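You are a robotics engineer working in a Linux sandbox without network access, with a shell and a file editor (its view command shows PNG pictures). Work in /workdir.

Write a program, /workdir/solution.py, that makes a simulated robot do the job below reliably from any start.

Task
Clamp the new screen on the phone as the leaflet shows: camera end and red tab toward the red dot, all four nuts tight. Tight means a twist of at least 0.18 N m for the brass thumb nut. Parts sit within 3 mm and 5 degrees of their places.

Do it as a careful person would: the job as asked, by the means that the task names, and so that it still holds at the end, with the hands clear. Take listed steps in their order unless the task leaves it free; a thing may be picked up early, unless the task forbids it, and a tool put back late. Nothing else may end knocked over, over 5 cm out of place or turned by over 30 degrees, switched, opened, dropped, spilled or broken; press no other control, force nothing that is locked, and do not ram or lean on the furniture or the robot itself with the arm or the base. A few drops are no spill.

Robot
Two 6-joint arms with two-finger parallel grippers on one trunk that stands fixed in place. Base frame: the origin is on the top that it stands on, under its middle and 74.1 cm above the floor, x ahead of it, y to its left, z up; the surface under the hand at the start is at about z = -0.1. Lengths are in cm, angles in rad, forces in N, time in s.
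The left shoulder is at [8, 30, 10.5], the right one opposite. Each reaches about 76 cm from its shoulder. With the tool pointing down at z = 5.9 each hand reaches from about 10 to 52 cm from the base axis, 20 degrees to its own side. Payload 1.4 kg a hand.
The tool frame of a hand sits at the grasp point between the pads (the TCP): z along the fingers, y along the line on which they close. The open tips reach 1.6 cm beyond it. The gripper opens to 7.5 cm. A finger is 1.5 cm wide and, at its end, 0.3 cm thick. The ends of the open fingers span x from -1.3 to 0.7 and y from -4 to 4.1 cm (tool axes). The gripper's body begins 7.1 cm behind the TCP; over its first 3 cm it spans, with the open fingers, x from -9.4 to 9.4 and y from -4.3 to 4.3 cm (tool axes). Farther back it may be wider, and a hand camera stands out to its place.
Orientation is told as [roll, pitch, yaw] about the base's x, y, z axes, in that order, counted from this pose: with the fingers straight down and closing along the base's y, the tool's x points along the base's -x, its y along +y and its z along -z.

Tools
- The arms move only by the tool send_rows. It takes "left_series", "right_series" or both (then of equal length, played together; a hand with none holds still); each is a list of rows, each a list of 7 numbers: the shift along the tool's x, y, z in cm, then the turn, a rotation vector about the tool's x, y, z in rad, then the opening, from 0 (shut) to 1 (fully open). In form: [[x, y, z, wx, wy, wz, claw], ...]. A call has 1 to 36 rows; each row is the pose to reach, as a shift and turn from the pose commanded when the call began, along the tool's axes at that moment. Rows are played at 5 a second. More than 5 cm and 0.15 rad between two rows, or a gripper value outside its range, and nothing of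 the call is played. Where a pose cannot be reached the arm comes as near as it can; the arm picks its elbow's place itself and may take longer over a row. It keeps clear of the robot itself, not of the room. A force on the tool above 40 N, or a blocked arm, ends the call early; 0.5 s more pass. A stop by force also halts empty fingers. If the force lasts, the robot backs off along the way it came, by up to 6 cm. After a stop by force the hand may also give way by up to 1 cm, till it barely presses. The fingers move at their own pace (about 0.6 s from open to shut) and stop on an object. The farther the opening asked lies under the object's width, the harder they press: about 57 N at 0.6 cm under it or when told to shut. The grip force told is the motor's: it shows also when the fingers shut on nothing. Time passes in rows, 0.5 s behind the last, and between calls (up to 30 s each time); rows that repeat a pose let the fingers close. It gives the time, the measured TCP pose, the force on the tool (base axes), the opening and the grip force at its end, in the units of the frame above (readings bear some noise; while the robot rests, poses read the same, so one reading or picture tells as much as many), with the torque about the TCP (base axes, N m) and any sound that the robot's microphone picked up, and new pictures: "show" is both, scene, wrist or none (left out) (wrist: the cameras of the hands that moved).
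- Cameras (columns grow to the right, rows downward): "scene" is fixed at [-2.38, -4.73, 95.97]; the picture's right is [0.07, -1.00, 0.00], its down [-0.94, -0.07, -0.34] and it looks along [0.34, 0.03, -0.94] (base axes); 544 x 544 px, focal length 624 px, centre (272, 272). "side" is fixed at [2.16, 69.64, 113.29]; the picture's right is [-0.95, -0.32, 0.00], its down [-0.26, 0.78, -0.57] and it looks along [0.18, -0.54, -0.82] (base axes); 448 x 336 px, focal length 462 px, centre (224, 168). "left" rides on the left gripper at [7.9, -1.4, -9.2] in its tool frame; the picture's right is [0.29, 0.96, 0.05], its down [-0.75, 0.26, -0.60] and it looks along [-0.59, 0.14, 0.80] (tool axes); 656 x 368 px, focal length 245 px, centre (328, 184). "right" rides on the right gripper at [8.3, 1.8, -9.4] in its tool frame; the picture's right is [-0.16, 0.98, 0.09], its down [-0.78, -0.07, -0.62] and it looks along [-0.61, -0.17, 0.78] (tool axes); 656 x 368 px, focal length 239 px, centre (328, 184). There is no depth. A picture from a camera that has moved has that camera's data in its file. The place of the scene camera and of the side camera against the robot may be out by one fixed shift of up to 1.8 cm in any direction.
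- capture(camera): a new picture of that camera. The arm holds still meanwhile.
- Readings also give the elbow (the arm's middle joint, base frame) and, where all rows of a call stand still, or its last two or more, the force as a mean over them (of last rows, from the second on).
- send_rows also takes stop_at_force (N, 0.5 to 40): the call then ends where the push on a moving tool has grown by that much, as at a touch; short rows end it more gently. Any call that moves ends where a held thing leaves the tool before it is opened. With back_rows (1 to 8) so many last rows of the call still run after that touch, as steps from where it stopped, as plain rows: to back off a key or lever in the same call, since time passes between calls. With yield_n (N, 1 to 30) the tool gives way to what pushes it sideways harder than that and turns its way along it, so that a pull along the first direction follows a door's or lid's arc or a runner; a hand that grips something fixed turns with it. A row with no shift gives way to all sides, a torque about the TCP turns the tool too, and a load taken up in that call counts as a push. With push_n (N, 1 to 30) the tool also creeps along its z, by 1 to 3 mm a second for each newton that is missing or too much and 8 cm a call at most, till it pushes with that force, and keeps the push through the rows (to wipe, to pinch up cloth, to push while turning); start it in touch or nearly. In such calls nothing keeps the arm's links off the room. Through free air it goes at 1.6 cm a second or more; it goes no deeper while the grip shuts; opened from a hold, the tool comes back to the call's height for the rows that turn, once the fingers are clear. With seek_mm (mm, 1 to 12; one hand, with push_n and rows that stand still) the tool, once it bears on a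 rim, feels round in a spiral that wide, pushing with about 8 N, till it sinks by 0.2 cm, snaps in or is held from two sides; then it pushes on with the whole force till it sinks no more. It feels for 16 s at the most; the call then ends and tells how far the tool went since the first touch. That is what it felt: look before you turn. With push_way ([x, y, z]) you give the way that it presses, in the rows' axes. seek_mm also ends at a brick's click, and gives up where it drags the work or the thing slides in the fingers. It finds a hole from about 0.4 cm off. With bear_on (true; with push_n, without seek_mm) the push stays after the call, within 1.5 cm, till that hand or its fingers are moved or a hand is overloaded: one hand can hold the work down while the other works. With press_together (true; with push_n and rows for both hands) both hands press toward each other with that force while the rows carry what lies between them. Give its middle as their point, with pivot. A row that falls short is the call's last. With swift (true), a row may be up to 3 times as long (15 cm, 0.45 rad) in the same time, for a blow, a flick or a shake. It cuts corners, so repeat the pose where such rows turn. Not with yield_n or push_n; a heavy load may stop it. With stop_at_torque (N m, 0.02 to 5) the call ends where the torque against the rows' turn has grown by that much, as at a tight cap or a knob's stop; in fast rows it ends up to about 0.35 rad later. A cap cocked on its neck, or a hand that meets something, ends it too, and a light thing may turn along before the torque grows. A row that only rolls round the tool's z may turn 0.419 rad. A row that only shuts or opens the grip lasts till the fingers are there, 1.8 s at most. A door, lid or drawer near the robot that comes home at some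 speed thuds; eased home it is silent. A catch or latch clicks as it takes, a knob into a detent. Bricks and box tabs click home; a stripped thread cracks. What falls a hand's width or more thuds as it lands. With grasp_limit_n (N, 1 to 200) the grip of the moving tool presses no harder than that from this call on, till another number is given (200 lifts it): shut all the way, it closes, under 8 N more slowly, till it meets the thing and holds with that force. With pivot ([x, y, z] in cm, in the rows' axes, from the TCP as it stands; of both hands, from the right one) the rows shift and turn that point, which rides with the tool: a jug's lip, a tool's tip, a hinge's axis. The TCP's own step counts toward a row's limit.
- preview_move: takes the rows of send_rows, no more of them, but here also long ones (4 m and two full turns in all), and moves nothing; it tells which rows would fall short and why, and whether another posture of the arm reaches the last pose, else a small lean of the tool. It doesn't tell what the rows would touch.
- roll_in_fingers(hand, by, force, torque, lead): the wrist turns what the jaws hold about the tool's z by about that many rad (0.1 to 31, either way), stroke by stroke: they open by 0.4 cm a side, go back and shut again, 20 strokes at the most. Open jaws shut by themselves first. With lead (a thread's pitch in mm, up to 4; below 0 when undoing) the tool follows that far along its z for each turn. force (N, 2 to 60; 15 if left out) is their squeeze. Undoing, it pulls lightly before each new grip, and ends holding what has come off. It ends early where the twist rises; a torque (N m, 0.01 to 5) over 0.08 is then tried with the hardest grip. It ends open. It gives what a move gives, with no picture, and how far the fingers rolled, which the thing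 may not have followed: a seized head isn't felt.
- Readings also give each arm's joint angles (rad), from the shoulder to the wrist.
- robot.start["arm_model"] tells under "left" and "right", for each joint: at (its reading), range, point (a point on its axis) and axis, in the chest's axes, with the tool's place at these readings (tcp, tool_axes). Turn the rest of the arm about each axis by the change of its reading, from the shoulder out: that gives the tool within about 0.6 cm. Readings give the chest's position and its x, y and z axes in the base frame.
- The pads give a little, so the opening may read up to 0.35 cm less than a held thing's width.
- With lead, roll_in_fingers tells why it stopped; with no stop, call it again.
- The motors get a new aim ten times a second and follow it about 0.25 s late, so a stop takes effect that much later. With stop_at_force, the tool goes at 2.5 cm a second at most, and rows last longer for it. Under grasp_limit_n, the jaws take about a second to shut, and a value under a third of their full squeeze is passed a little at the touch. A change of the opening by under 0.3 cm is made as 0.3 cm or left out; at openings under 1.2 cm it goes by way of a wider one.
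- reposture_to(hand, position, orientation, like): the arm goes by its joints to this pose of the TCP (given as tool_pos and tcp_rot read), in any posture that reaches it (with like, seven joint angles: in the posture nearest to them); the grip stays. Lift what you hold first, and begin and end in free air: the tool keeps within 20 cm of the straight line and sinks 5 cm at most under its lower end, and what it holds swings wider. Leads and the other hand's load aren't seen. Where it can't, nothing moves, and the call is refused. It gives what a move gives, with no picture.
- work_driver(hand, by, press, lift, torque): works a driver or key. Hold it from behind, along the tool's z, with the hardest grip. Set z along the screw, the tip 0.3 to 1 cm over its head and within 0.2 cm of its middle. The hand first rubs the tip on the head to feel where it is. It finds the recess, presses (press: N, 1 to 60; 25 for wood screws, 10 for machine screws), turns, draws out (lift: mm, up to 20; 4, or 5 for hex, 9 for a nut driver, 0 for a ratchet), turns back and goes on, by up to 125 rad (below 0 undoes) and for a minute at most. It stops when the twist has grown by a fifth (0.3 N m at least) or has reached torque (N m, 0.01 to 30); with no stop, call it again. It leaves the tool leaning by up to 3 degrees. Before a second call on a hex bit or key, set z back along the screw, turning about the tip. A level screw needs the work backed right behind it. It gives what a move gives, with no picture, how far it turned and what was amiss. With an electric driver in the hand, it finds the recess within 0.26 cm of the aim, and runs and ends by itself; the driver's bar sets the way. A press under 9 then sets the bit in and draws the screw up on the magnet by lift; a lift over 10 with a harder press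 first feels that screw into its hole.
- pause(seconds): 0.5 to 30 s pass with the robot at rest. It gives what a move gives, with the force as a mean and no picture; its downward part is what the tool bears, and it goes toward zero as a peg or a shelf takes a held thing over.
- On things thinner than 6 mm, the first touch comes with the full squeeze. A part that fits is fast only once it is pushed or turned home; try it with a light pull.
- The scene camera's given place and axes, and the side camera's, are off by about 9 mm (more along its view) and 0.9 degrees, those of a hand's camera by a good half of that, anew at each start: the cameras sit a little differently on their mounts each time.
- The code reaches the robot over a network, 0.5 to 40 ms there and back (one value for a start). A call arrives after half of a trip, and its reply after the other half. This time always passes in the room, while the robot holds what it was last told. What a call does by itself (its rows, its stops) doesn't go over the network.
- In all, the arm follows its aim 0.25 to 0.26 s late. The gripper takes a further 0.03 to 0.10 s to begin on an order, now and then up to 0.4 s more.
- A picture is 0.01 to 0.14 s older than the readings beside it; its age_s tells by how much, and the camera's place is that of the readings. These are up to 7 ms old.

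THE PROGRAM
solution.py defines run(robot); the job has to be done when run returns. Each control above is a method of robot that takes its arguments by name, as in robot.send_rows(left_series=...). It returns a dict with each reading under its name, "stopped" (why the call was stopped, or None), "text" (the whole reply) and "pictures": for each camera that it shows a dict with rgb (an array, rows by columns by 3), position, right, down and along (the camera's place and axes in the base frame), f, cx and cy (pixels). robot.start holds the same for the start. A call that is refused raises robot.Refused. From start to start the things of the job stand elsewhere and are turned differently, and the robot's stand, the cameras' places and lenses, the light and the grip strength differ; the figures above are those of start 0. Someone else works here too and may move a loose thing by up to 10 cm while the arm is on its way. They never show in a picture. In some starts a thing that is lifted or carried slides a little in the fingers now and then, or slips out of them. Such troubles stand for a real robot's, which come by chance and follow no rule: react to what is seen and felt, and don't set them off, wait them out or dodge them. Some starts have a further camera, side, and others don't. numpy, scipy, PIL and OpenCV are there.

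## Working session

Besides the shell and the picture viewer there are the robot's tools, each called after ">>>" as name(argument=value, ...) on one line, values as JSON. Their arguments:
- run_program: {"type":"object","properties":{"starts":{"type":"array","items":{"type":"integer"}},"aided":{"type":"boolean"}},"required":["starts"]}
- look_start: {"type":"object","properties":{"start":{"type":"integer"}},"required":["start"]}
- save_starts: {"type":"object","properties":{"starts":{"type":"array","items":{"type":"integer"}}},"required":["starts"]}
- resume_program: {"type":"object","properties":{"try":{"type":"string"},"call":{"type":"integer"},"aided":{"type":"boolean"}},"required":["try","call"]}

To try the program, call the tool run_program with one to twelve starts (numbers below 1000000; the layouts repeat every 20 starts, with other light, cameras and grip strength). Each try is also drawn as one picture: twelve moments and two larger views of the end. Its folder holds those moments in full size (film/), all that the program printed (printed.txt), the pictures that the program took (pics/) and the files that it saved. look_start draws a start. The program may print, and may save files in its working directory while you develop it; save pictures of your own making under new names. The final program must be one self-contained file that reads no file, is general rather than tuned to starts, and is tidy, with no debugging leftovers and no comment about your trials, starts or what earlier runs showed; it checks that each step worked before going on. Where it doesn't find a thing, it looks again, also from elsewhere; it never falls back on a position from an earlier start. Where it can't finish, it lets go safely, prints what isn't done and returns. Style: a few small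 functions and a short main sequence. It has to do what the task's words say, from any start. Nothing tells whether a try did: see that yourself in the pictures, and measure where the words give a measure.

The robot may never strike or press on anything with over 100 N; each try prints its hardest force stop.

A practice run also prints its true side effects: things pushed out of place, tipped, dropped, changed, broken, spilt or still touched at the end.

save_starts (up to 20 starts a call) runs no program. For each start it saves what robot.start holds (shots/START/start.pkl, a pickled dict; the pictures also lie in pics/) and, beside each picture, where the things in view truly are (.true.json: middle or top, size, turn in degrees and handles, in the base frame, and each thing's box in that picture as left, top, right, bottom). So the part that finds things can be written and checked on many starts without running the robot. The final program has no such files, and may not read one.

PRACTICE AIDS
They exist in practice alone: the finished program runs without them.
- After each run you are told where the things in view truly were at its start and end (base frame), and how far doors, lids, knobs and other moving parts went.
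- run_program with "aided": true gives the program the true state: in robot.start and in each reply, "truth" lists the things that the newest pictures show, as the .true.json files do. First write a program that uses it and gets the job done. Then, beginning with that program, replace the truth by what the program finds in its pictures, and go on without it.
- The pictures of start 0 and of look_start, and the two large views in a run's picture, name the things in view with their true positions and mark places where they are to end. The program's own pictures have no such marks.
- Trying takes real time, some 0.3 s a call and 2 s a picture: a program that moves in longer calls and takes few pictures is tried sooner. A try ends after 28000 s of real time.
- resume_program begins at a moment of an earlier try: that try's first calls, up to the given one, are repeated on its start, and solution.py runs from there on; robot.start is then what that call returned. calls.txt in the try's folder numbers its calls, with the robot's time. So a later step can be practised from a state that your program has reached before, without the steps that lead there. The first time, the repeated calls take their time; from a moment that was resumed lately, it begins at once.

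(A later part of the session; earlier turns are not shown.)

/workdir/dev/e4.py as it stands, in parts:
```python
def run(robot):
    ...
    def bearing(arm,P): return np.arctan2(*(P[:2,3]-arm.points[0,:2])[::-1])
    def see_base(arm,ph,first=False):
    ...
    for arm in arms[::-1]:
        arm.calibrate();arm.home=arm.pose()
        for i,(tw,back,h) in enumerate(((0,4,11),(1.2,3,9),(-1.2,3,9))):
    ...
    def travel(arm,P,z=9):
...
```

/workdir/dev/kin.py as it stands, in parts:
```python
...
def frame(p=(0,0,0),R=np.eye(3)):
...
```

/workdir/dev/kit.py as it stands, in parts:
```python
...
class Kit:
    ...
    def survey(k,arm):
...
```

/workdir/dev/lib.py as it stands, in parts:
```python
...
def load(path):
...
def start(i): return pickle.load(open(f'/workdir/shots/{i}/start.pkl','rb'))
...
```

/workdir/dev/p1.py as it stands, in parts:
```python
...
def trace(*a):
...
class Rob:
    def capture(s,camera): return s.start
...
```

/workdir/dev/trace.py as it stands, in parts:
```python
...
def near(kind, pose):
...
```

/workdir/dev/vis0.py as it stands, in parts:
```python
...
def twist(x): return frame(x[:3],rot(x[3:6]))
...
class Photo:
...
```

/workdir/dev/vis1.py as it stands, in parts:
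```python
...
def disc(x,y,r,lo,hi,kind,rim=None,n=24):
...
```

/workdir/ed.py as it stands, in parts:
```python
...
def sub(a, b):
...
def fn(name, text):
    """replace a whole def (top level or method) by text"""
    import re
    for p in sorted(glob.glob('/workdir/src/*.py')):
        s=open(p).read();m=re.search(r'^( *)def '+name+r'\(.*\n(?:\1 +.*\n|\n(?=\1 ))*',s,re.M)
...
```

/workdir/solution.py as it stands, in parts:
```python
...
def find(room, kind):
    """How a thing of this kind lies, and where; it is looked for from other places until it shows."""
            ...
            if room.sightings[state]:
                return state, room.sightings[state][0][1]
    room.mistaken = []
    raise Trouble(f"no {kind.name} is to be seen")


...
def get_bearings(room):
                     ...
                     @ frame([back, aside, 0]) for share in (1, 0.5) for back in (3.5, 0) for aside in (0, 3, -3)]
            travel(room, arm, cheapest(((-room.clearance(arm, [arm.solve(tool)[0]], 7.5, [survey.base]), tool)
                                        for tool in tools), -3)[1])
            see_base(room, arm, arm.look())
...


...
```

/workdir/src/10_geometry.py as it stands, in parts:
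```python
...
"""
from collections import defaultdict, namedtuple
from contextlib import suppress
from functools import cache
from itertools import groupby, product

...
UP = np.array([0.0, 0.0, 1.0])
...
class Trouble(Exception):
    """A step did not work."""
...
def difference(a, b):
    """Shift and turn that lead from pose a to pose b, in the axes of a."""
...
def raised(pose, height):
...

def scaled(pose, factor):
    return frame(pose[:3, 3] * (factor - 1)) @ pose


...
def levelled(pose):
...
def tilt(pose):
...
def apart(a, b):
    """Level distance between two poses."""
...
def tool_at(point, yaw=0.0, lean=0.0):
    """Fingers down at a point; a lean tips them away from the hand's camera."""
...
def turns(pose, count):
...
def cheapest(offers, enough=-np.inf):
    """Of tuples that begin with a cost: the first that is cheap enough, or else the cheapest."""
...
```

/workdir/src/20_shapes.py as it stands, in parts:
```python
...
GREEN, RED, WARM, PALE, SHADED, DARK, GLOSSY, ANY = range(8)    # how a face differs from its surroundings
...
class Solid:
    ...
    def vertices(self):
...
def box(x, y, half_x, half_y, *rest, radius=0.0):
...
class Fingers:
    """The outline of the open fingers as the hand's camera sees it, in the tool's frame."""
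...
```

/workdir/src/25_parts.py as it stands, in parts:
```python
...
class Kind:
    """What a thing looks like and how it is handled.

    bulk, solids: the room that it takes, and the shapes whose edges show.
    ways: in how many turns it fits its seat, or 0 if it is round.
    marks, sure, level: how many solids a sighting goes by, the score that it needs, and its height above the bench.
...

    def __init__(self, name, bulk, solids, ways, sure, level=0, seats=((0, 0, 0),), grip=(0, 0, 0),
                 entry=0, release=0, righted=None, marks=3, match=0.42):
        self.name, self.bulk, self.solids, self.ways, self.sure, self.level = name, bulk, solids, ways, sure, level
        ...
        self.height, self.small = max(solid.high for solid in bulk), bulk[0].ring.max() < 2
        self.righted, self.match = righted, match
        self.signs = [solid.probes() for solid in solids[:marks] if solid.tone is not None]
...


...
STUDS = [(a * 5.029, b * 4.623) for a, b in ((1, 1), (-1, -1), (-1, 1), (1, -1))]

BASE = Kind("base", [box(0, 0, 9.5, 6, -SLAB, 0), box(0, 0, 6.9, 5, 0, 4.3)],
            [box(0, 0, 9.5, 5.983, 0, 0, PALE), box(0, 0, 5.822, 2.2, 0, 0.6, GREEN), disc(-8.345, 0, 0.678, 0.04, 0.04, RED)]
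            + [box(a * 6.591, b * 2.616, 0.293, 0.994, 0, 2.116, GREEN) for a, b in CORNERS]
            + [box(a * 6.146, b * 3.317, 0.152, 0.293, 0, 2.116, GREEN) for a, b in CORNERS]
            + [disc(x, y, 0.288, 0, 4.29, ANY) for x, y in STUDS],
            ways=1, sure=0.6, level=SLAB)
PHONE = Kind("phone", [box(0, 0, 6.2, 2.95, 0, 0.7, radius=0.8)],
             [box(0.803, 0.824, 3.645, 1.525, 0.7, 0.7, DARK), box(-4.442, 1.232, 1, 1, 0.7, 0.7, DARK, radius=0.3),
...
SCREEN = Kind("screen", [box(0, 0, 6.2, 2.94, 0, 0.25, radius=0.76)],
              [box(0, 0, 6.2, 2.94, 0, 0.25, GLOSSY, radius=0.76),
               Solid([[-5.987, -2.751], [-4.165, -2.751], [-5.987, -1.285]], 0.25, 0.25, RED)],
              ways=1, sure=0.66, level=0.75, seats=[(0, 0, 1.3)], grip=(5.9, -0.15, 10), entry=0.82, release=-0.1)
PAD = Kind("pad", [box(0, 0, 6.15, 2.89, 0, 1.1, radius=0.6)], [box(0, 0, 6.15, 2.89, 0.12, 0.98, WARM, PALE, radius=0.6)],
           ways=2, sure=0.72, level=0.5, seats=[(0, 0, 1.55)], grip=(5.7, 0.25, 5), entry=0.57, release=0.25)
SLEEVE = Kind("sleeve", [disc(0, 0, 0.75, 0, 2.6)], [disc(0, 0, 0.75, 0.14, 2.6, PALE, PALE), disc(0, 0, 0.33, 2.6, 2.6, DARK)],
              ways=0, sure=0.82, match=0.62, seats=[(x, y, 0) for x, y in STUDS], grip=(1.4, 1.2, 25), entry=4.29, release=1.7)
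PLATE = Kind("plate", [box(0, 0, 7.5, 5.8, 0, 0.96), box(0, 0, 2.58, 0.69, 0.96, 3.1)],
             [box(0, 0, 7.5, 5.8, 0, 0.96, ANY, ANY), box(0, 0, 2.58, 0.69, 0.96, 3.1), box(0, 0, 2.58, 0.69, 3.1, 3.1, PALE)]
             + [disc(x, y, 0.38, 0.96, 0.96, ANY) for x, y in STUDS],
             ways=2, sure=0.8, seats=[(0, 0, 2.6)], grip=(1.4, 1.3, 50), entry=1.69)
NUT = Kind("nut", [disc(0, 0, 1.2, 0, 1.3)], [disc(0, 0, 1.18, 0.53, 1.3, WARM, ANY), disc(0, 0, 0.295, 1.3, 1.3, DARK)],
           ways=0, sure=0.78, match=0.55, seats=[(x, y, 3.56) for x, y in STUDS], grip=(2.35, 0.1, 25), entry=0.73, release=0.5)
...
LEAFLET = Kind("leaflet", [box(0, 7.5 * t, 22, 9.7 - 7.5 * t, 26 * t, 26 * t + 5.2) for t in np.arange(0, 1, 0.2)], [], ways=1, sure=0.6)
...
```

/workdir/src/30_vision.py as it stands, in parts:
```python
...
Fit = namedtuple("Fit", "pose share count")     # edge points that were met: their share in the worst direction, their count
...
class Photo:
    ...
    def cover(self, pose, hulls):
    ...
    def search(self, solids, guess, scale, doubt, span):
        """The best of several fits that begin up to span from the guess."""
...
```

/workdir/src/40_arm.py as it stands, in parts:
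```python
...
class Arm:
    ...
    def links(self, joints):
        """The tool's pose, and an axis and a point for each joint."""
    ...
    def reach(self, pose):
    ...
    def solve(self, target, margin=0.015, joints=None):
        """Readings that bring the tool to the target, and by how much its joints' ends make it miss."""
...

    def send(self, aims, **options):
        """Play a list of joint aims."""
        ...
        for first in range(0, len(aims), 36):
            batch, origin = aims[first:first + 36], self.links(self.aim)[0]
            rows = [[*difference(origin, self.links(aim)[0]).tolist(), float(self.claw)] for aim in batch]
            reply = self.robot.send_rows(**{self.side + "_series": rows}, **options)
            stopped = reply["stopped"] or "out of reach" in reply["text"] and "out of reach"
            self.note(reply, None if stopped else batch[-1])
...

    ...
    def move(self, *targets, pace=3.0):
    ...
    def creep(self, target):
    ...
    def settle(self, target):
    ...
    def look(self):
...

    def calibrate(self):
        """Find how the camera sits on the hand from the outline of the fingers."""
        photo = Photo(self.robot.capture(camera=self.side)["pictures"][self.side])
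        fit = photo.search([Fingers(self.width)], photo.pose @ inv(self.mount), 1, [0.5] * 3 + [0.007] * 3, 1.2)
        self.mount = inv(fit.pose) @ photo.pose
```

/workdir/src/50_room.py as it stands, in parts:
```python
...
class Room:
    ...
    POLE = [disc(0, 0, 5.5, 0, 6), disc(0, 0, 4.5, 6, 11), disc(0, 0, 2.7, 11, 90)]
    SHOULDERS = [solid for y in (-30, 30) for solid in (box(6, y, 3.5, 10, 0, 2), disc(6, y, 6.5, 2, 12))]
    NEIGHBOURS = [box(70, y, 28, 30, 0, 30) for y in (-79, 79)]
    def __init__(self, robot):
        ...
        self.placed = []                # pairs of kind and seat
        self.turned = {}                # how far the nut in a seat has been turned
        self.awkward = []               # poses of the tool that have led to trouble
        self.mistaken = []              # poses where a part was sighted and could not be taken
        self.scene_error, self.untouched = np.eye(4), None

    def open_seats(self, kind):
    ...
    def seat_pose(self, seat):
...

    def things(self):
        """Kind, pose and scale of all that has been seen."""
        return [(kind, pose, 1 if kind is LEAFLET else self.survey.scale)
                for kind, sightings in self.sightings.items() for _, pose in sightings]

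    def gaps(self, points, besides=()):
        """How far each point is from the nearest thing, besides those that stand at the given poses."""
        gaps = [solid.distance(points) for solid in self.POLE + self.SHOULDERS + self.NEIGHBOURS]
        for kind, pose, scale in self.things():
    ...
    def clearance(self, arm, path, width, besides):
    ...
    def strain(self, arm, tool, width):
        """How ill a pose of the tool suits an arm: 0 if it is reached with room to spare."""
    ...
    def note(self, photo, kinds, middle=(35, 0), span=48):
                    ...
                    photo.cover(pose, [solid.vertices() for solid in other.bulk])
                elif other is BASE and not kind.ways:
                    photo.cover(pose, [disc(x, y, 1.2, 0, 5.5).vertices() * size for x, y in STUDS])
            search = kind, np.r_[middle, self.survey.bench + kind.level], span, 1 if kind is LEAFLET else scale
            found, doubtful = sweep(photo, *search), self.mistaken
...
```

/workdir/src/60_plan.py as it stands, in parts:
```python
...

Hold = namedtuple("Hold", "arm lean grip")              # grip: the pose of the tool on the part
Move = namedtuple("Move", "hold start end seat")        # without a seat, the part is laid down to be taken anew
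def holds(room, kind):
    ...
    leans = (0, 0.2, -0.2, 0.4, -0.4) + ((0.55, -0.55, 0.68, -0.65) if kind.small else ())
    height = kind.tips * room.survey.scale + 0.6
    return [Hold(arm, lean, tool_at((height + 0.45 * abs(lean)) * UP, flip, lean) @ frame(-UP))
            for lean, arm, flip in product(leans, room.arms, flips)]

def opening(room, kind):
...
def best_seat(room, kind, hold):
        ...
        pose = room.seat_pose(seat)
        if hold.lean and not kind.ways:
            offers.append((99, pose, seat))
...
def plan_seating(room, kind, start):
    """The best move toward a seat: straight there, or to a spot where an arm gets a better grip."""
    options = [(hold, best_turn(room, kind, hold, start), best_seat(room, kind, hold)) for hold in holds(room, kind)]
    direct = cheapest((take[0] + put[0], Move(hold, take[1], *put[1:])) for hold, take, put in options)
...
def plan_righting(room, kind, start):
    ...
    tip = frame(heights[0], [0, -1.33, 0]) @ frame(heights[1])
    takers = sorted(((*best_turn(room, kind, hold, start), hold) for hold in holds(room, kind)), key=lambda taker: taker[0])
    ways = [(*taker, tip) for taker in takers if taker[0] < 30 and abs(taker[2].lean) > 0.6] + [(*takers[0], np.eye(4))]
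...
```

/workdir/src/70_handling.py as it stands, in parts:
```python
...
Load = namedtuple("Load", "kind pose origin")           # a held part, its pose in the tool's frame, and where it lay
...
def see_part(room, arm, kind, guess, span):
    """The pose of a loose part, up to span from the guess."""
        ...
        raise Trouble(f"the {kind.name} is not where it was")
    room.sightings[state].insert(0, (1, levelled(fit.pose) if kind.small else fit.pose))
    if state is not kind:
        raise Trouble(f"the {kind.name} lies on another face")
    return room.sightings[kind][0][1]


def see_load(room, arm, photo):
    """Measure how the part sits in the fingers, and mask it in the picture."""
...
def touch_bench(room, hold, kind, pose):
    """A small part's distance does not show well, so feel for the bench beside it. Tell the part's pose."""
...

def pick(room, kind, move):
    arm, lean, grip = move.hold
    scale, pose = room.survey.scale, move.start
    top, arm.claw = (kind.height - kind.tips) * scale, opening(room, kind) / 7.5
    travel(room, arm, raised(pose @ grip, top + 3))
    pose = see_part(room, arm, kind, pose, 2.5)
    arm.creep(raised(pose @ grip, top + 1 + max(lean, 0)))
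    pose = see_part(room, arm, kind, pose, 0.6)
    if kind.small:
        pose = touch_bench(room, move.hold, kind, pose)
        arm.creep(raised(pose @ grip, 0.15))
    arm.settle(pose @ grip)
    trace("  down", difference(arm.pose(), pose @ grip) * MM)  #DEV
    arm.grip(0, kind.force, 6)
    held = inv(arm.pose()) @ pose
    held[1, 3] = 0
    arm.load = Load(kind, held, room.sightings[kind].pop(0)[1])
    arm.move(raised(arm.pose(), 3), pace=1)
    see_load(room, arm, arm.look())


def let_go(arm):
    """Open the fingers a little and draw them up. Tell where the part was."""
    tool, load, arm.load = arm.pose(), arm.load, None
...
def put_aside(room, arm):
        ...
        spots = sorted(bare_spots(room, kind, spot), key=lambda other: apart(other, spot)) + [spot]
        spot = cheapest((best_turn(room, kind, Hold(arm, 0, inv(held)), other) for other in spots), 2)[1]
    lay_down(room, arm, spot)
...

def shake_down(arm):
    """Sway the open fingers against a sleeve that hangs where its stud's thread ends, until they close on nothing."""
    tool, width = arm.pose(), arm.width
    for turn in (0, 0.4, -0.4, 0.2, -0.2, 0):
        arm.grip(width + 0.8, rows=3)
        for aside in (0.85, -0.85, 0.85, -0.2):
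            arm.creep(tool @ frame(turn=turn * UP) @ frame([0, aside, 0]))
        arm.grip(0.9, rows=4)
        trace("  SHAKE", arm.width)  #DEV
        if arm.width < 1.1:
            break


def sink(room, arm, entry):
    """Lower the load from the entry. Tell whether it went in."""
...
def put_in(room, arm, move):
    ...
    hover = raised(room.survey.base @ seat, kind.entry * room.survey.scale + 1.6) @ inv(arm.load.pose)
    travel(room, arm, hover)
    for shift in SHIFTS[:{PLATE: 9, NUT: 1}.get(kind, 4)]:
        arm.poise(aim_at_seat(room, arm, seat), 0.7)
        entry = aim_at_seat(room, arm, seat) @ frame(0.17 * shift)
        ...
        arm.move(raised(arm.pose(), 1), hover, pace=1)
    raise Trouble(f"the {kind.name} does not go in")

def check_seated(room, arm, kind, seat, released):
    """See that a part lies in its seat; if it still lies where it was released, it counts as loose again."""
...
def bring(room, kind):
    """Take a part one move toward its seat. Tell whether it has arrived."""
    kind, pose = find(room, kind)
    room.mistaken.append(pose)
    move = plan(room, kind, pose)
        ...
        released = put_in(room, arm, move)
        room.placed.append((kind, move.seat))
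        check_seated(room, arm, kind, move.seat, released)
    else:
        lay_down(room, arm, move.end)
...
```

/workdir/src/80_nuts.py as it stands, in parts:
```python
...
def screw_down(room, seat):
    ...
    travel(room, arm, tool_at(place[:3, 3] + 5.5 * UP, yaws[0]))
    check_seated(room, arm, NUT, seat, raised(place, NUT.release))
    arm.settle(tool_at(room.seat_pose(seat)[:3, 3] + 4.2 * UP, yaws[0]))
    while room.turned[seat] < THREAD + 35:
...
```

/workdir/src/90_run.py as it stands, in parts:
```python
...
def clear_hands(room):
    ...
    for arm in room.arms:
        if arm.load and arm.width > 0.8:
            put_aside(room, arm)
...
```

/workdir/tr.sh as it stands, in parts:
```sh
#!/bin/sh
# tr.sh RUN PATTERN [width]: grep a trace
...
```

```bash
cd /workdir && grep "SEATED nut" runs/02[7-9]*/trace.txt runs/031*/trace.txt | sort -n -k5 | head -5 | cut -c6-150; for s in 64 72 80; do ./tr.sh 031_start$s 'PLAN nu|see nu|DIP|THREAD|TROUBLE|bench' 130 | grep -B7 'does not go in' | grep -v 'see ' ; done;  ./tr.sh 031_start80 'PLAN nu|see nu|TROUBLE|laid' 170 | grep -B4 'another face'; grep -h THREAD runs/02[7-9]*/trace.txt runs/031*/trace.txt | wc -l;  grep -h 'TROUBLE the nut does not go' runs/02[7-9]*/trace.txt runs/031*/trace.txt | wc -l
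```

```text
029_start60/trace.txt:[1025 1726s] SEATED nut 0.498 45 [ 0.15 -0.15  0.27] 0.007 [([31.1, 5.8, 5.1], -129.0, 0)]
029_start60/trace.txt:[1013 1712s] SEATED nut 0.542 46 [ 0.48 -0.72 -0.49] 0.009 [([24.6, 11.4, 5.1], 95.0, 0)]
029_start54/trace.txt:[887 1495s] SEATED nut 0.563 47 [ 0.81 -0.65 -0.45] 0.005 [([16.7, 2.5, 4.7], -161.0, 0)]
029_start55/trace.txt:[1185 1841s] SEATED nut 0.6 44 [-0.53 -0.53 -0.97] 0.007 [([15.1, 3.5, 4.7], 42.0, 0)]
027_start51/trace.txt:[391 497s] SEATED nut 0.65 46 [-0.85 -0.41  4.36] 0.018 [([29.2, -6.9, 5.5], 119.0, 0)]
[359 454s] THREAD -0.029 -0.271 2.12
[363 457s] PLAN nut 1.19 right 0 ([33.2, -11.5], 33, 0.2) ([20.2, 5.6], 38, 1.8) (-5.029, 4.623, 3.56)
[374 478s] bench -0.141 -0.374
[387 493s] DIP [1.34 -0.8 0.32 -14.78 -11.32 -38.43]
[391 502s] THREAD -1.11 5.729 2.12
[393 512s] TROUBLE the nut does not go in 
[350 462s] DIP [-0.98 -0.3 -3.56 -0.63 -4.07 0.29]
[356 467s] PLAN nut 1.29 right 0 ([45.6, -30.1], 40, 0.0) ([28.7, -13.9], 28, 1.8) (5.029, 4.623, 3.56)
[367 485s] bench -0.199 0.103
[381 502s] DIP [-0.84 0.25 0.22 -1.27 8.93 -33.08]
[385 512s] THREAD -1.828 5.474 2.39
[387 521s] TROUBLE the nut does not go in 
[416 542s] bench -0.085 -0.34
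[433 560s] PLAN nut 2.231 left 0 ([36.9, -5.1], 47, -1.1) ([24.2, 11.1], 26, 1.8) (-5.029, -4.623, 3.56)
[445 580s] bench -0.023 0.37
[459 597s] DIP [-0.96 -0.3 1.62 -17.06 3.69 -51.91]
[463 608s] THREAD 1.15 5.29 2.07
[465 617s] TROUBLE the nut does not go in 
[291 358s] PLAN nut 1.187 right 0 ([36.3, -11.1], 36, -0.2) ([24.6, -1.5], 34, 1.8) (5.029, 4.623, 3.56)
[294 369s] see nut 0.66 44 [0.16, 0.66, 0.18] [12.39 35.59 -0.04 -2.95 -1.18 -2738.97] [([37.0, -5.6, 0.5], 141.0, 0)]
[294 369s] TROUBLE the nut lies on another face 
[297 373s] PLAN nut on its rim 12.772 right 0.68 ([36.1, -7.3], 38, 0.2) ([27.0, -14.6], 26, -1.0) None
[299 377s] see nut on its rim 0.906 66 [0.91, 0.5, 0.51] [-10.23 -8.52 -0.45 1.07 -4.88 0. ] [([37.0, -5.2, 0.5], 141.0, 0)]
[299 377s] TROUBLE the nut on its rim lies on another face 
138
12
```

```bash
cd /workdir; python3 - <<'E'
import pickle,re
from collections import Counter
out,st=pickle.load(open('runs/032_start88/guard.pkl','rb'))
for t,n in Counter(re.sub(r'-?\d+\.\d+','#',o[4])[:230] for o in out if 'row 2' in o[4] or 'rows' in o[4] or 'row 1' in o[4]).most_common(5): print(n,repr(t))
E
cat dev/p1.py; grep -c . solution.py; grep -n "shortfall\|unsure" src/*
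```

```text
11 "right hand would fall short: row 2, 3 (row 2: the arm would meet the robot's body; short by # cm and # rad; no clear posture reaches the last pose from here)"
3 "right hand would fall short: row 2, 3 (row 2: the arm would meet the robot's body; short by # cm and # rad; another posture of the arm reaches the last pose)"
2 "left hand would fall short: row 2, 3 (row 2: the arm would meet the robot's body; short by # cm and # rad; another posture of the arm reaches the last pose)"
2 "right hand would fall short: row 2, 3 (row 2: the arm would meet the robot's body; short by # cm and # rad; no clear posture reaches the last pose from here; it does with the tool turned by [#, #, #] rad about the base axes)"
exec(open('/workdir/dev/lib.py').read())
import time
def trace(*a):
    if a[0]=='PLAN': OUT.append(f"{a[1][:2]}{a[2]:.0f}{a[3][0].upper()}{a[4] or ''} r{a[5][1]}/{a[5][2]}>{'' if a[7] else a[6][0]}r{a[6][1]}/{a[6][2]}")
def trace_photo(*a): pass
def park(room,*arms):
    for a in arms: a.joints=a.solve(a.berth)[0]
class Rob:
    def capture(s,camera): return s.start
for i in map(int,sys.argv[1:]):
    rob=Rob();rob.start=start(i);T=truth(i);room=Room(rob);sc=T['base'][0]['size'][0]/19;OUT=[];t0=time.time()
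    ph=room.scene();room.note(ph,[LEAFLET,BASE]);B=raised(T['base'][0]['pose'],SLAB*sc)
    room.scene_error=frame((B-room.sightings[BASE][0][1])[:3,3]);room.survey=Survey(room.arms,B,sc);room.sightings[BASE]=[(1,B)]
    room.sightings[LEAFLET]=[(1,T['leaflet'][0]['pose'] if 'leaflet' in T else room.scene_error@room.sightings[LEAFLET][0][1])]
    T2=truth(i+20)
    for k in PARTS: room.sightings[k]=[(1,t['pose']) for t in max(T.get(k.name,[]),T2.get(k.name,[]),key=len)]
    room.note=lambda *a:None
    for kind in PARTS:
        n=0
        while room.sightings[kind] and n<3*len(kind.seats):
            n+=1
            try: m=plan(room,kind,room.sightings[kind][0][1])
            except Trouble as e: OUT.append('FAIL');room.sightings[kind].pop(0);continue
            room.sightings[kind].pop(0)
            if m.seat: room.placed.append((kind,m.seat))
            else: room.sightings[kind].insert(0,(1,m.end))
    print(i,f'{time.time()-t0:.0f}s',[[len(stroke(room,a,s)) for a in room.arms] for s in NUT.seats],' | '.join(o for o in OUT if '[' in o or o=='FAIL' or int(re.search(r'\d+',o)[0])>5),flush=True)
1098
```

```bash
cd /workdir && cp -r src old/src_031 && python3 dev/p1.py 1 3 6 9 13 16 17 18 > /tmp/p1_old.txt 2>&1; python3 - <<'E'
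from ed import *
sub('''from collections import defaultdict''','''import re
from collections import defaultdict''')
sub('import groupby, product','import cycle, groupby, product')
sub('''def scaled(pose, factor):''','''def backed(tool, distance):
    return tool @ frame(-distance * UP)


def scaled(pose, factor):''')
# parts
sub('''    bulk, solids: the room that it takes, and the shapes whose edges show.
''','''    bulk, solids, seated: the room that it takes, the shapes whose edges show, and those that show in its seat.
''')
sub('marks=3, match=0.42):','marks=3, match=0.42, seated=None):')
sub('self.righted, self.match = righted, match','self.righted, self.match, self.seated = righted, match, seated or solids')
sub('box(0, 0, 6.9, 5, 0, 4.3)]','box(0, 0, 6.9, 3.6, 0, 2.7)]')
sub('''PHONE = Kind(''','''STUD = Kind("stud", [disc(0, 0, 0.4, 0, 4.3)], [], ways=0, sure=1, seats=[(x, y, 0) for x, y in STUDS])
PHONE = Kind(''')
sub('''              ways=0, sure=0.82, match=0.62, seats=[(x, y, 0) for x, y in STUDS], grip=(1.4, 1.2, 25), entry=4.29, release=1.7)''',
'''              ways=0, sure=0.82, match=0.62, seats=STUD.seats, grip=(1.4, 1.2, 25), entry=4.29, release=1.7,
              seated=[disc(0, 0, 0.75, 0.14, 2.6, ANY, ANY), disc(0, 0, 0.288, 2.6, 4.29)])''')
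# arm
sub('''    def send(self, aims, **options):''','''    def rows(self, aims, claw):
        origin = self.links(self.aim)[0]
        return {self.side + "_series": [[*difference(origin, self.links(aim)[0]).tolist(), float(claw)] for aim in aims]}

    def shortfall(self, tool, width):
        """By how much the robot would hold the arm off a pose to keep it clear of its own body."""
        reply = self.robot.preview_move(**self.rows(np.linspace(self.aim, self.solve(tool)[0], 4)[1:], width / 7.5))
        return sum(map(float, re.findall(r"3 \\(.*body; short by ([\\d.]+)", reply["text"])))

    def send(self, aims, **options):''')
sub('''            batch, origin = aims[first:first + 36], self.links(self.aim)[0]
            rows = [[*difference(origin, self.links(aim)[0]).tolist(), float(self.claw)] for aim in batch]
            reply = self.robot.send_rows(**{self.side + "_series": rows}, **options)
''','''            batch = aims[first:first + 36]
            reply = self.robot.send_rows(**self.rows(batch, self.claw), **options)
''')
fn('calibrate','''
    def calibrate(self):
        """Find how the camera sits on the hand from the outline of the open fingers."""
        photos = [Photo(reply["pictures"][self.side]) for reply in (self.robot.capture(camera=self.side), self.robot.start)]
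        best = Fit(inv(self.mount), 0, 0)
        for photo, depth in product(photos, (0, 1.2, -1.2)):
            photo.pose = np.eye(4)
            fit = photo.search([Fingers(self.width)], raised(inv(self.mount), depth), 1, [0.5] * 3 + [0.007] * 3, 2)
            best = max(best, photo.fit([Fingers(self.width)], fit.pose, 1, [0.5] * 3 + [0.003] * 3), key=lambda fit: fit.share)
        trace("calibrated", best.share, difference(inv(self.mount), best.pose) * MM)  #DEV
        if best.share < 0.55:
            raise Trouble(f"the {self.side} camera does not show the fingers")
        self.mount = inv(best.pose)
''')
# room
sub('disc(6, y, 6.5, 2, 12)','disc(6, y, 7.2, 2, 12)')
sub('''        self.scene_error, self.untouched = np.eye(4), None
''','''        self.measured = {}              # for a kind, the pose in which a close view has just shown it
        self.unsure = None              # a move that may have left its part on a stud
        self.scene_error, self.untouched, self.twists = np.eye(4), None, cycle((0, 1, -1))
''')
fn('things','''
    def things(self):
        """Kind, pose and scale of all that stands in the way."""
        things = [(kind, pose) for kind, sightings in self.sightings.items() for _, pose in sightings]
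        things += [(STUD, self.seat_pose(seat)) for seat in STUD.seats]
        things += [(kind, self.seat_pose(seat)) for kind, seat in self.placed if kind is PLATE]
        return [(kind, pose, 1 if kind is LEAFLET else self.survey.scale) for kind, pose in things]
''')
sub('''                elif other is BASE and not kind.ways:
                    photo.cover(pose, [disc(x, y, 1.2, 0, 5.5).vertices() * size for x, y in STUDS])
''','''                elif other is STUD and not kind.ways:
                    photo.cover(pose, [disc(0, 0, 1.2, 0, 5.5).vertices() * size])
                elif other is PLATE and kind.small:
                    photo.cover(pose, [other.bulk[1].vertices() * size])
''')
sub('''                return state, room.sightings[state][0][1]
''','''                pose = room.sightings[state][0][1]
                return state, next(other for other in (room.measured.get(state, pose), pose) if apart(pose, other) < 3)
''')
sub('''            travel(room, arm, cheapest(((-room.clearance(arm, [arm.solve(tool)[0]], 7.5, [survey.base]), tool)
                                        for tool in tools), -3)[1])''','''            studs = [room.seat_pose(seat) for seat in STUD.seats]
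            travel(room, arm, cheapest(((-room.clearance(arm, [arm.solve(tool)[0]], 7.5, studs), tool) for tool in tools), -3)[1])''')
# plan
sub('''Hold = namedtuple("Hold", "arm lean grip")              # grip: the pose of the tool on the part''',
    '''Hold = namedtuple("Hold", "arm lean shift grip")        # grip: the pose of the tool on the part, shifted off its middle''')
sub('''    height = kind.tips * room.survey.scale + 0.6
    return [Hold(arm, lean, tool_at((height + 0.45 * abs(lean)) * UP, flip, lean) @ frame(-UP))
            for lean, arm, flip in product(leans, room.arms, flips)]''','''    shifts = (0, 3, -3) if kind in (PHONE, SCREEN, PAD) else (0,)
    height = kind.tips * room.survey.scale + 0.6
    return [Hold(arm, lean, shift, backed(tool_at([shift, 0, height + 0.45 * abs(lean)], flip, lean), 1))
            for shift, lean, arm, flip in product(shifts, leans, room.arms, flips)]''')
fn('best_turn','''
def rated_turns(room, kind, hold, pose, twist=0.0):
    """What it costs to hold a part in each of the like turns of a pose, the cheapest first."""
    def cost(tool):
        return (room.strain(hold.arm, tool, opening(room, kind)) + 6 * abs(hold.lean) + abs(hold.shift)
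                + 0.5 * (abs(hold.arm.twist(tool)) - twist) ** 2 + 0.03 * abs(hold.arm.reach(tool) - 28))

    return sorted(((cost(turned @ hold.grip), turned) for turned in turns(pose, kind.ways or 16)), key=lambda offer: offer[0])


def best_turn(*arguments):
    return rated_turns(*arguments)[0]


def best_take(room, kind, hold, start):
    """The best turn in which to take a part; near the robot's body, the robot is asked whether it would go there."""
    offers, arm = rated_turns(room, kind, hold, start), hold.arm
    inward = min((np.r_[point[:2] - start[:2, 3], 0] for point in (arm.points[0], 0 * UP)), key=norm)
    best = (np.inf, None) if norm(inward) < 19 and offers[0][0] < 60 else offers[0]
    for cost, turned in offers:
        for height in (-0.7, 1):
            if cost < min(best[0], 60):
                tool = frame(0.6 * inward / norm(inward) + height * UP) @ turned @ hold.grip
                cost += 12 * arm.shortfall(tool, opening(room, kind))
        best = cheapest([best, (cost, turned)])
    return best
''')
sub('if hold.lean and not kind.ways:','if hold.shift or hold.lean and not kind.ways:')
sub('options = [(hold, best_turn(room, kind, hold, start),','options = [(hold, best_take(room, kind, hold, start),')
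sub('takers = sorted(((*best_turn(room, kind, hold, start), hold)','takers = sorted(((*best_take(room, kind, hold, start), hold)')
sub('Hold(arm, 0, inv(held))','Hold(arm, 0, 0, inv(held))')
# handling
sub('''    room.sightings[kind].pop(0)
    trace("  see"''','''    room.sightings[kind].pop(0)
    room.measured = {}
    trace("  see"''')
sub('''    room.sightings[state].insert(0, (1, levelled(fit.pose) if kind.small else fit.pose))
''','''    room.measured[state] = levelled(fit.pose) if kind.small else fit.pose
    room.sightings[state].insert(0, (1, room.measured[state]))
''')
sub('''    return room.sightings[kind][0][1]


def see_load''','''    return room.measured[kind]


def see_load''')
fn('pick','''
def pick(room, kind, move):
    arm, grip, width = move.hold.arm, move.hold.grip, opening(room, kind)
    top, arm.claw = (kind.height - kind.tips) * room.survey.scale / np.cos(move.hold.lean), width / 7.5
    travel(room, arm, backed(move.start @ grip, top + 3))
    pose = see_part(room, arm, kind, move.start, 2.5)
    if room.strain(arm, pose @ grip, width) > room.strain(arm, move.start @ grip, width) + 8:
        raise Trouble(f"the {kind.name} needs another grip")
    arm.creep(backed(pose @ grip, top + 1 + max(move.hold.lean, 0)))
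    pose = see_part(room, arm, kind, pose, 0.6)
    if kind.small:
        pose = touch_bench(room, move.hold, kind, pose)
        arm.creep(raised(pose @ grip, 0.15))
    arm.settle(pose @ grip)
    trace("  down", difference(arm.pose(), pose @ grip) * MM)  #DEV
    arm.grip(0, kind.force, 6)
    held = inv(arm.pose()) @ pose
    held[1, 3] = 0
    arm.load = Load(kind, held, room.sightings[kind].pop(0)[1])
    arm.move(raised(arm.pose(), 1), backed(raised(arm.pose(), 1), 2.2), pace=1)
    see_load(room, arm, arm.look())
    room.measured = {}
''')
fn('shake_down','''
def shake_down(arm):
    """Loose a sleeve that has caught where its stud's thread ends, and sway it until the fingers close on nothing."""
    tool, width = arm.pose(), arm.width
    for turn in (0, 0.4, -0.4, 0.2, -0.2, 0):
        arm.grip(width + 0.8, rows=3)
        arm.grip(0.9, rows=4)
        trace("  SHAKE", arm.width, width)  #DEV
        if arm.width < width - 0.15:
            break
        arm.grip(width + 0.8, rows=3)
        for aside in (0.7, -0.7, 0):
            arm.creep(tool @ frame(turn=turn * UP) @ frame([0, aside, 0]))
''')
sub('''    travel(room, arm, hover)
    for shift''','''    travel(room, arm, hover)
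    unsure, room.unsure = room.unsure, move if kind.small else None
    for shift''')
sub('''    raise Trouble(f"the {kind.name} does not go in")''','''    room.unsure = unsure
    raise Trouble(f"the {kind.name} does not go in")''')
fn('check_seated','''
def is_seated(room, arm, kind, seat, released):
    """Look whether a part lies in its seat; if it still lies where it was released, it counts as loose again."""
    photo, scale = arm.look(), room.survey.scale
    place = see_base(room, arm, photo) @ frame(np.multiply(seat, scale))
    doubt = [0.3, 0.3, 0.2, 0.05, 0.05, 0.05] if kind.ways else [0.05, 0.05, 0.3, 0.01, 0.01, 0.001]
    fit = max(photo.fit(kind.seated, place, scale, doubt), photo.fit(kind.solids, released, scale, doubt),
              key=lambda fit: fit.share if kind is SLEEVE else fit.count)
    trace("SEATED", kind.name, fit.share, fit.count, difference(place, fit.pose)[:3] * 10, tilt(fit.pose), near(kind, place))  #DEV
    off = max((fit.pose - place)[2, 3] - 0.05, apart(place, fit.pose), 6 * tilt(fit.pose))
    shows, fits = fit.share > (0.52 if kind is SLEEVE else 0.35), off < (1.2 if kind.small else 0.3)
    if shows and not fits:
        room.sightings[kind].insert(0, (1, levelled(fit.pose)))
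    room.placed = [other for other in room.placed if other != (kind, seat)] + [(kind, seat)] * bool(shows and fits)
    room.unsure = None if shows and fits else room.unsure
    return shows and fits


def has_arrived(room, kind, move):
    """After trouble at a stud, look from another side whether the part has got there all the same."""
    arm, place = move.hold.arm, room.seat_pose(move.seat)
    arm.claw = opening(room, NUT) / 7.5
    travel(room, arm, tool_at([*place[:2, 3], room.survey.base[2, 3] + 9], arm.bearing(place) + next(room.twists)))
    return is_seated(room, arm, kind, move.seat, raised(place, (2.7 if kind is SLEEVE else kind.release) * room.survey.scale))
''')
sub('''    kind, pose = find(room, kind)
    room.mistaken''','''    if room.unsure and has_arrived(room, kind, room.unsure):
        return True
    kind, pose = find(room, kind)
    room.mistaken''')
sub('''        room.placed.append((kind, move.seat))
        check_seated(room, arm, kind, move.seat, released)
''','''        room.placed += [] if kind.small else [(kind, move.seat)]
        if not is_seated(room, arm, kind, move.seat, released):
            raise Trouble(f"the {kind.name} does not lie in its seat")
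''')
sub('''    check_seated(room, arm, NUT, seat, raised(place, NUT.release))
''','''    if not is_seated(room, arm, NUT, seat, raised(place, NUT.release)):
        room.unsure = Move(Hold(arm, 0, 0, None), None, None, seat)
        return False
''')
sub("self.turned = {}                #","self.turned = defaultdict(float)        #")
sub("if arm.load and arm.width > 0.8:","if arm.load and not arm.claw and arm.width > 0.8:")
E
sed -i 's/^class Rob:/class Rob:\n    def preview_move(s,**k): return dict(text="")/' dev/p1.py; python3 dev/p1.py 1 3 6 9 13 16 17 18 > /tmp/p1_new.txt 2>&1; paste -d'\n' /tmp/p1_old.txt /tmp/p1_new.txt | cut -c1-330
```

```text
1 16s [[33, 0], [33, 0], [33, 0], [33, 33]] ph18L r21/0.3>[16.0, -12.0]r43/1.6 | sc8L r18/-0.6>[16.0, -12.0]r43/1.6 | nu10R r10/-1.0>r42/1.8 | nu8R r23/-0.1>[28.0, -15.0]r27/0.2
1 18s [[33, 0], [33, 0], [33, 0], [33, 33]] ph17L r21/0.3>[13.0, -9.0]r40/-1.6 | sc10L r18/-0.6>[16.0, -12.0]r43/1.6 | nu11R-0.2 r10/-1.0>[19.0, -12.0]r22/0.0 | nu8R r23/-0.1>[28.0, -15.0]r27/0.2
3 8s [[33, 2], [33, 33], [33, 15], [33, 33]] ph6L-0.2 r28/0.2>r32/-2.2
3 10s [[33, 2], [33, 33], [33, 15], [33, 33]] ph9L r28/0.2>[13.0, -9.0]r40/0.6 | sc9L r26/0.1>[19.0, -12.0]r44/-0.3
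6 23s [[33, 33], [33, 12], [33, 6], [33, 33]] sc7L-0.2 r27/-0.2>r35/2.2 | sl14R0.68 r50/1.1>[34.0, -30.0]r28/-0.0 | nu6R r23/0.0>[22.0, -12.0]r24/-0.9
6 27s [[33, 33], [33, 12], [33, 6], [33, 33]] ph6L0.2 r46/-1.7>r35/-1.0 | sc10L r27/-0.2>[16.0, 18.0]r16/1.8 | sl14R0.68 r50/1.1>[34.0, -30.0]r28/-0.0 | nu6R r23/0.0>[22.0, -12.0]r24/-0.9
9 16s [[33, 3], [34, 0], [33, 0], [33, 33]] ph8L r17/0.2>[25.0, -3.0]r38/1.4 | sc9L r18/-0.7>[25.0, -3.0]r38/-2.0
9 16s [[33, 3], [34, 0], [33, 0], [33, 33]] ph12L r17/0.2>[25.0, -3.0]r38/0.9 | sc9L r18/-0.7>[25.0, -3.0]r38/1.1
13 8s [[33, 33], [33, 33], [33, 33], [33, 33]] 
13 11s [[33, 33], [33, 33], [33, 33], [33, 33]] sc13L-0.4 r15/0.0>[22.0, 12.0]r24/0.4
16 10s [[33, 33], [33, 9], [33, 0], [33, 33]] ph7L r23/0.4>[16.0, -6.0]r37/0.9 | sc8L r20/0.4>[16.0, -6.0]r37/0.8 | nu6R r16/-0.7>[22.0, -9.0]r26/-0.6
16 13s [[33, 33], [33, 9], [33, 0], [33, 33]] ph9L r23/0.4>[19.0, -9.0]r41/0.8 | sc9L r20/0.4>[16.0, -6.0]r37/0.8 | nu6R r16/-0.7>[22.0, -9.0]r26/-0.2
17 8s [[33, 33], [33, 33], [11, 10], [33, 33]] nu26R r36/0.1>[28.0, -12.0]r28/-0.1 | nu22L r47/1.3>r29/0.5
17 9s [[33, 33], [33, 33], [11, 10], [33, 33]] sl6R r11/-1.1>r30/-1.5 | nu26R r36/0.1>[28.0, -12.0]r28/-0.1 | nu22L r47/1.3>r29/0.5
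18 13s [[33, 4], [33, 0], [33, 0], [33, 33]] ph8L r24/0.1>[13.0, 9.0]r22/1.8 | sc8L r22/-0.4>[13.0, 9.0]r22/1.7 | sl6R r34/-0.1>[34.0, -3.0]r39/-0.9 | nu8R r44/0.0>[40.0, -3.0]r43/-0.3 | nu6R r34/0.2>[34.0, -6.0]r37/-0.0
18 23s [[33, 4], [33, 0], [33, 0], [33, 33]] ph11L r24/0.1>[25.0, -15.0]r49/1.7 | sc9L r22/-0.4>[13.0, 9.0]r22/-1.5 | sl6R r34/-0.1>[34.0, -3.0]r39/-0.1 | nu8R r44/0.0>[40.0, -3.0]r43/-0.3 | nu6R r34/0.2>[34.0, -6.0]r37/-0.0
```

```bash
cd /workdir && ls && wc -l src/* && cat final.sh dev.sh
```

```text
dev
dev.sh
ed.py
final.sh
mont.py
old
pics
runs
shots
solution.py
src
start0
tr.sh
v
   96 src/10_geometry.py
  137 src/20_shapes.py
   82 src/25_parts.py
  118 src/30_vision.py
   31 src/35_finder.py
  242 src/40_arm.py
   43 src/45_survey.py
  111 src/50_room.py
  108 src/55_travel.py
  132 src/60_plan.py
  224 src/70_handling.py
   68 src/80_nuts.py
   53 src/90_run.py
 1445 total
#!/bin/sh
# final build: the sources without the tracing lines
cd /workdir && cat src/*.py | grep -v '#DEV$' > solution.py && ! grep -n 'trace\|TR\[\|Spy\|\bMM\b' solution.py
#!/bin/sh
# dev build: sources + tracing + an experiment
cd /workdir && cat src/*.py dev/trace.py "$@" > solution.py
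```

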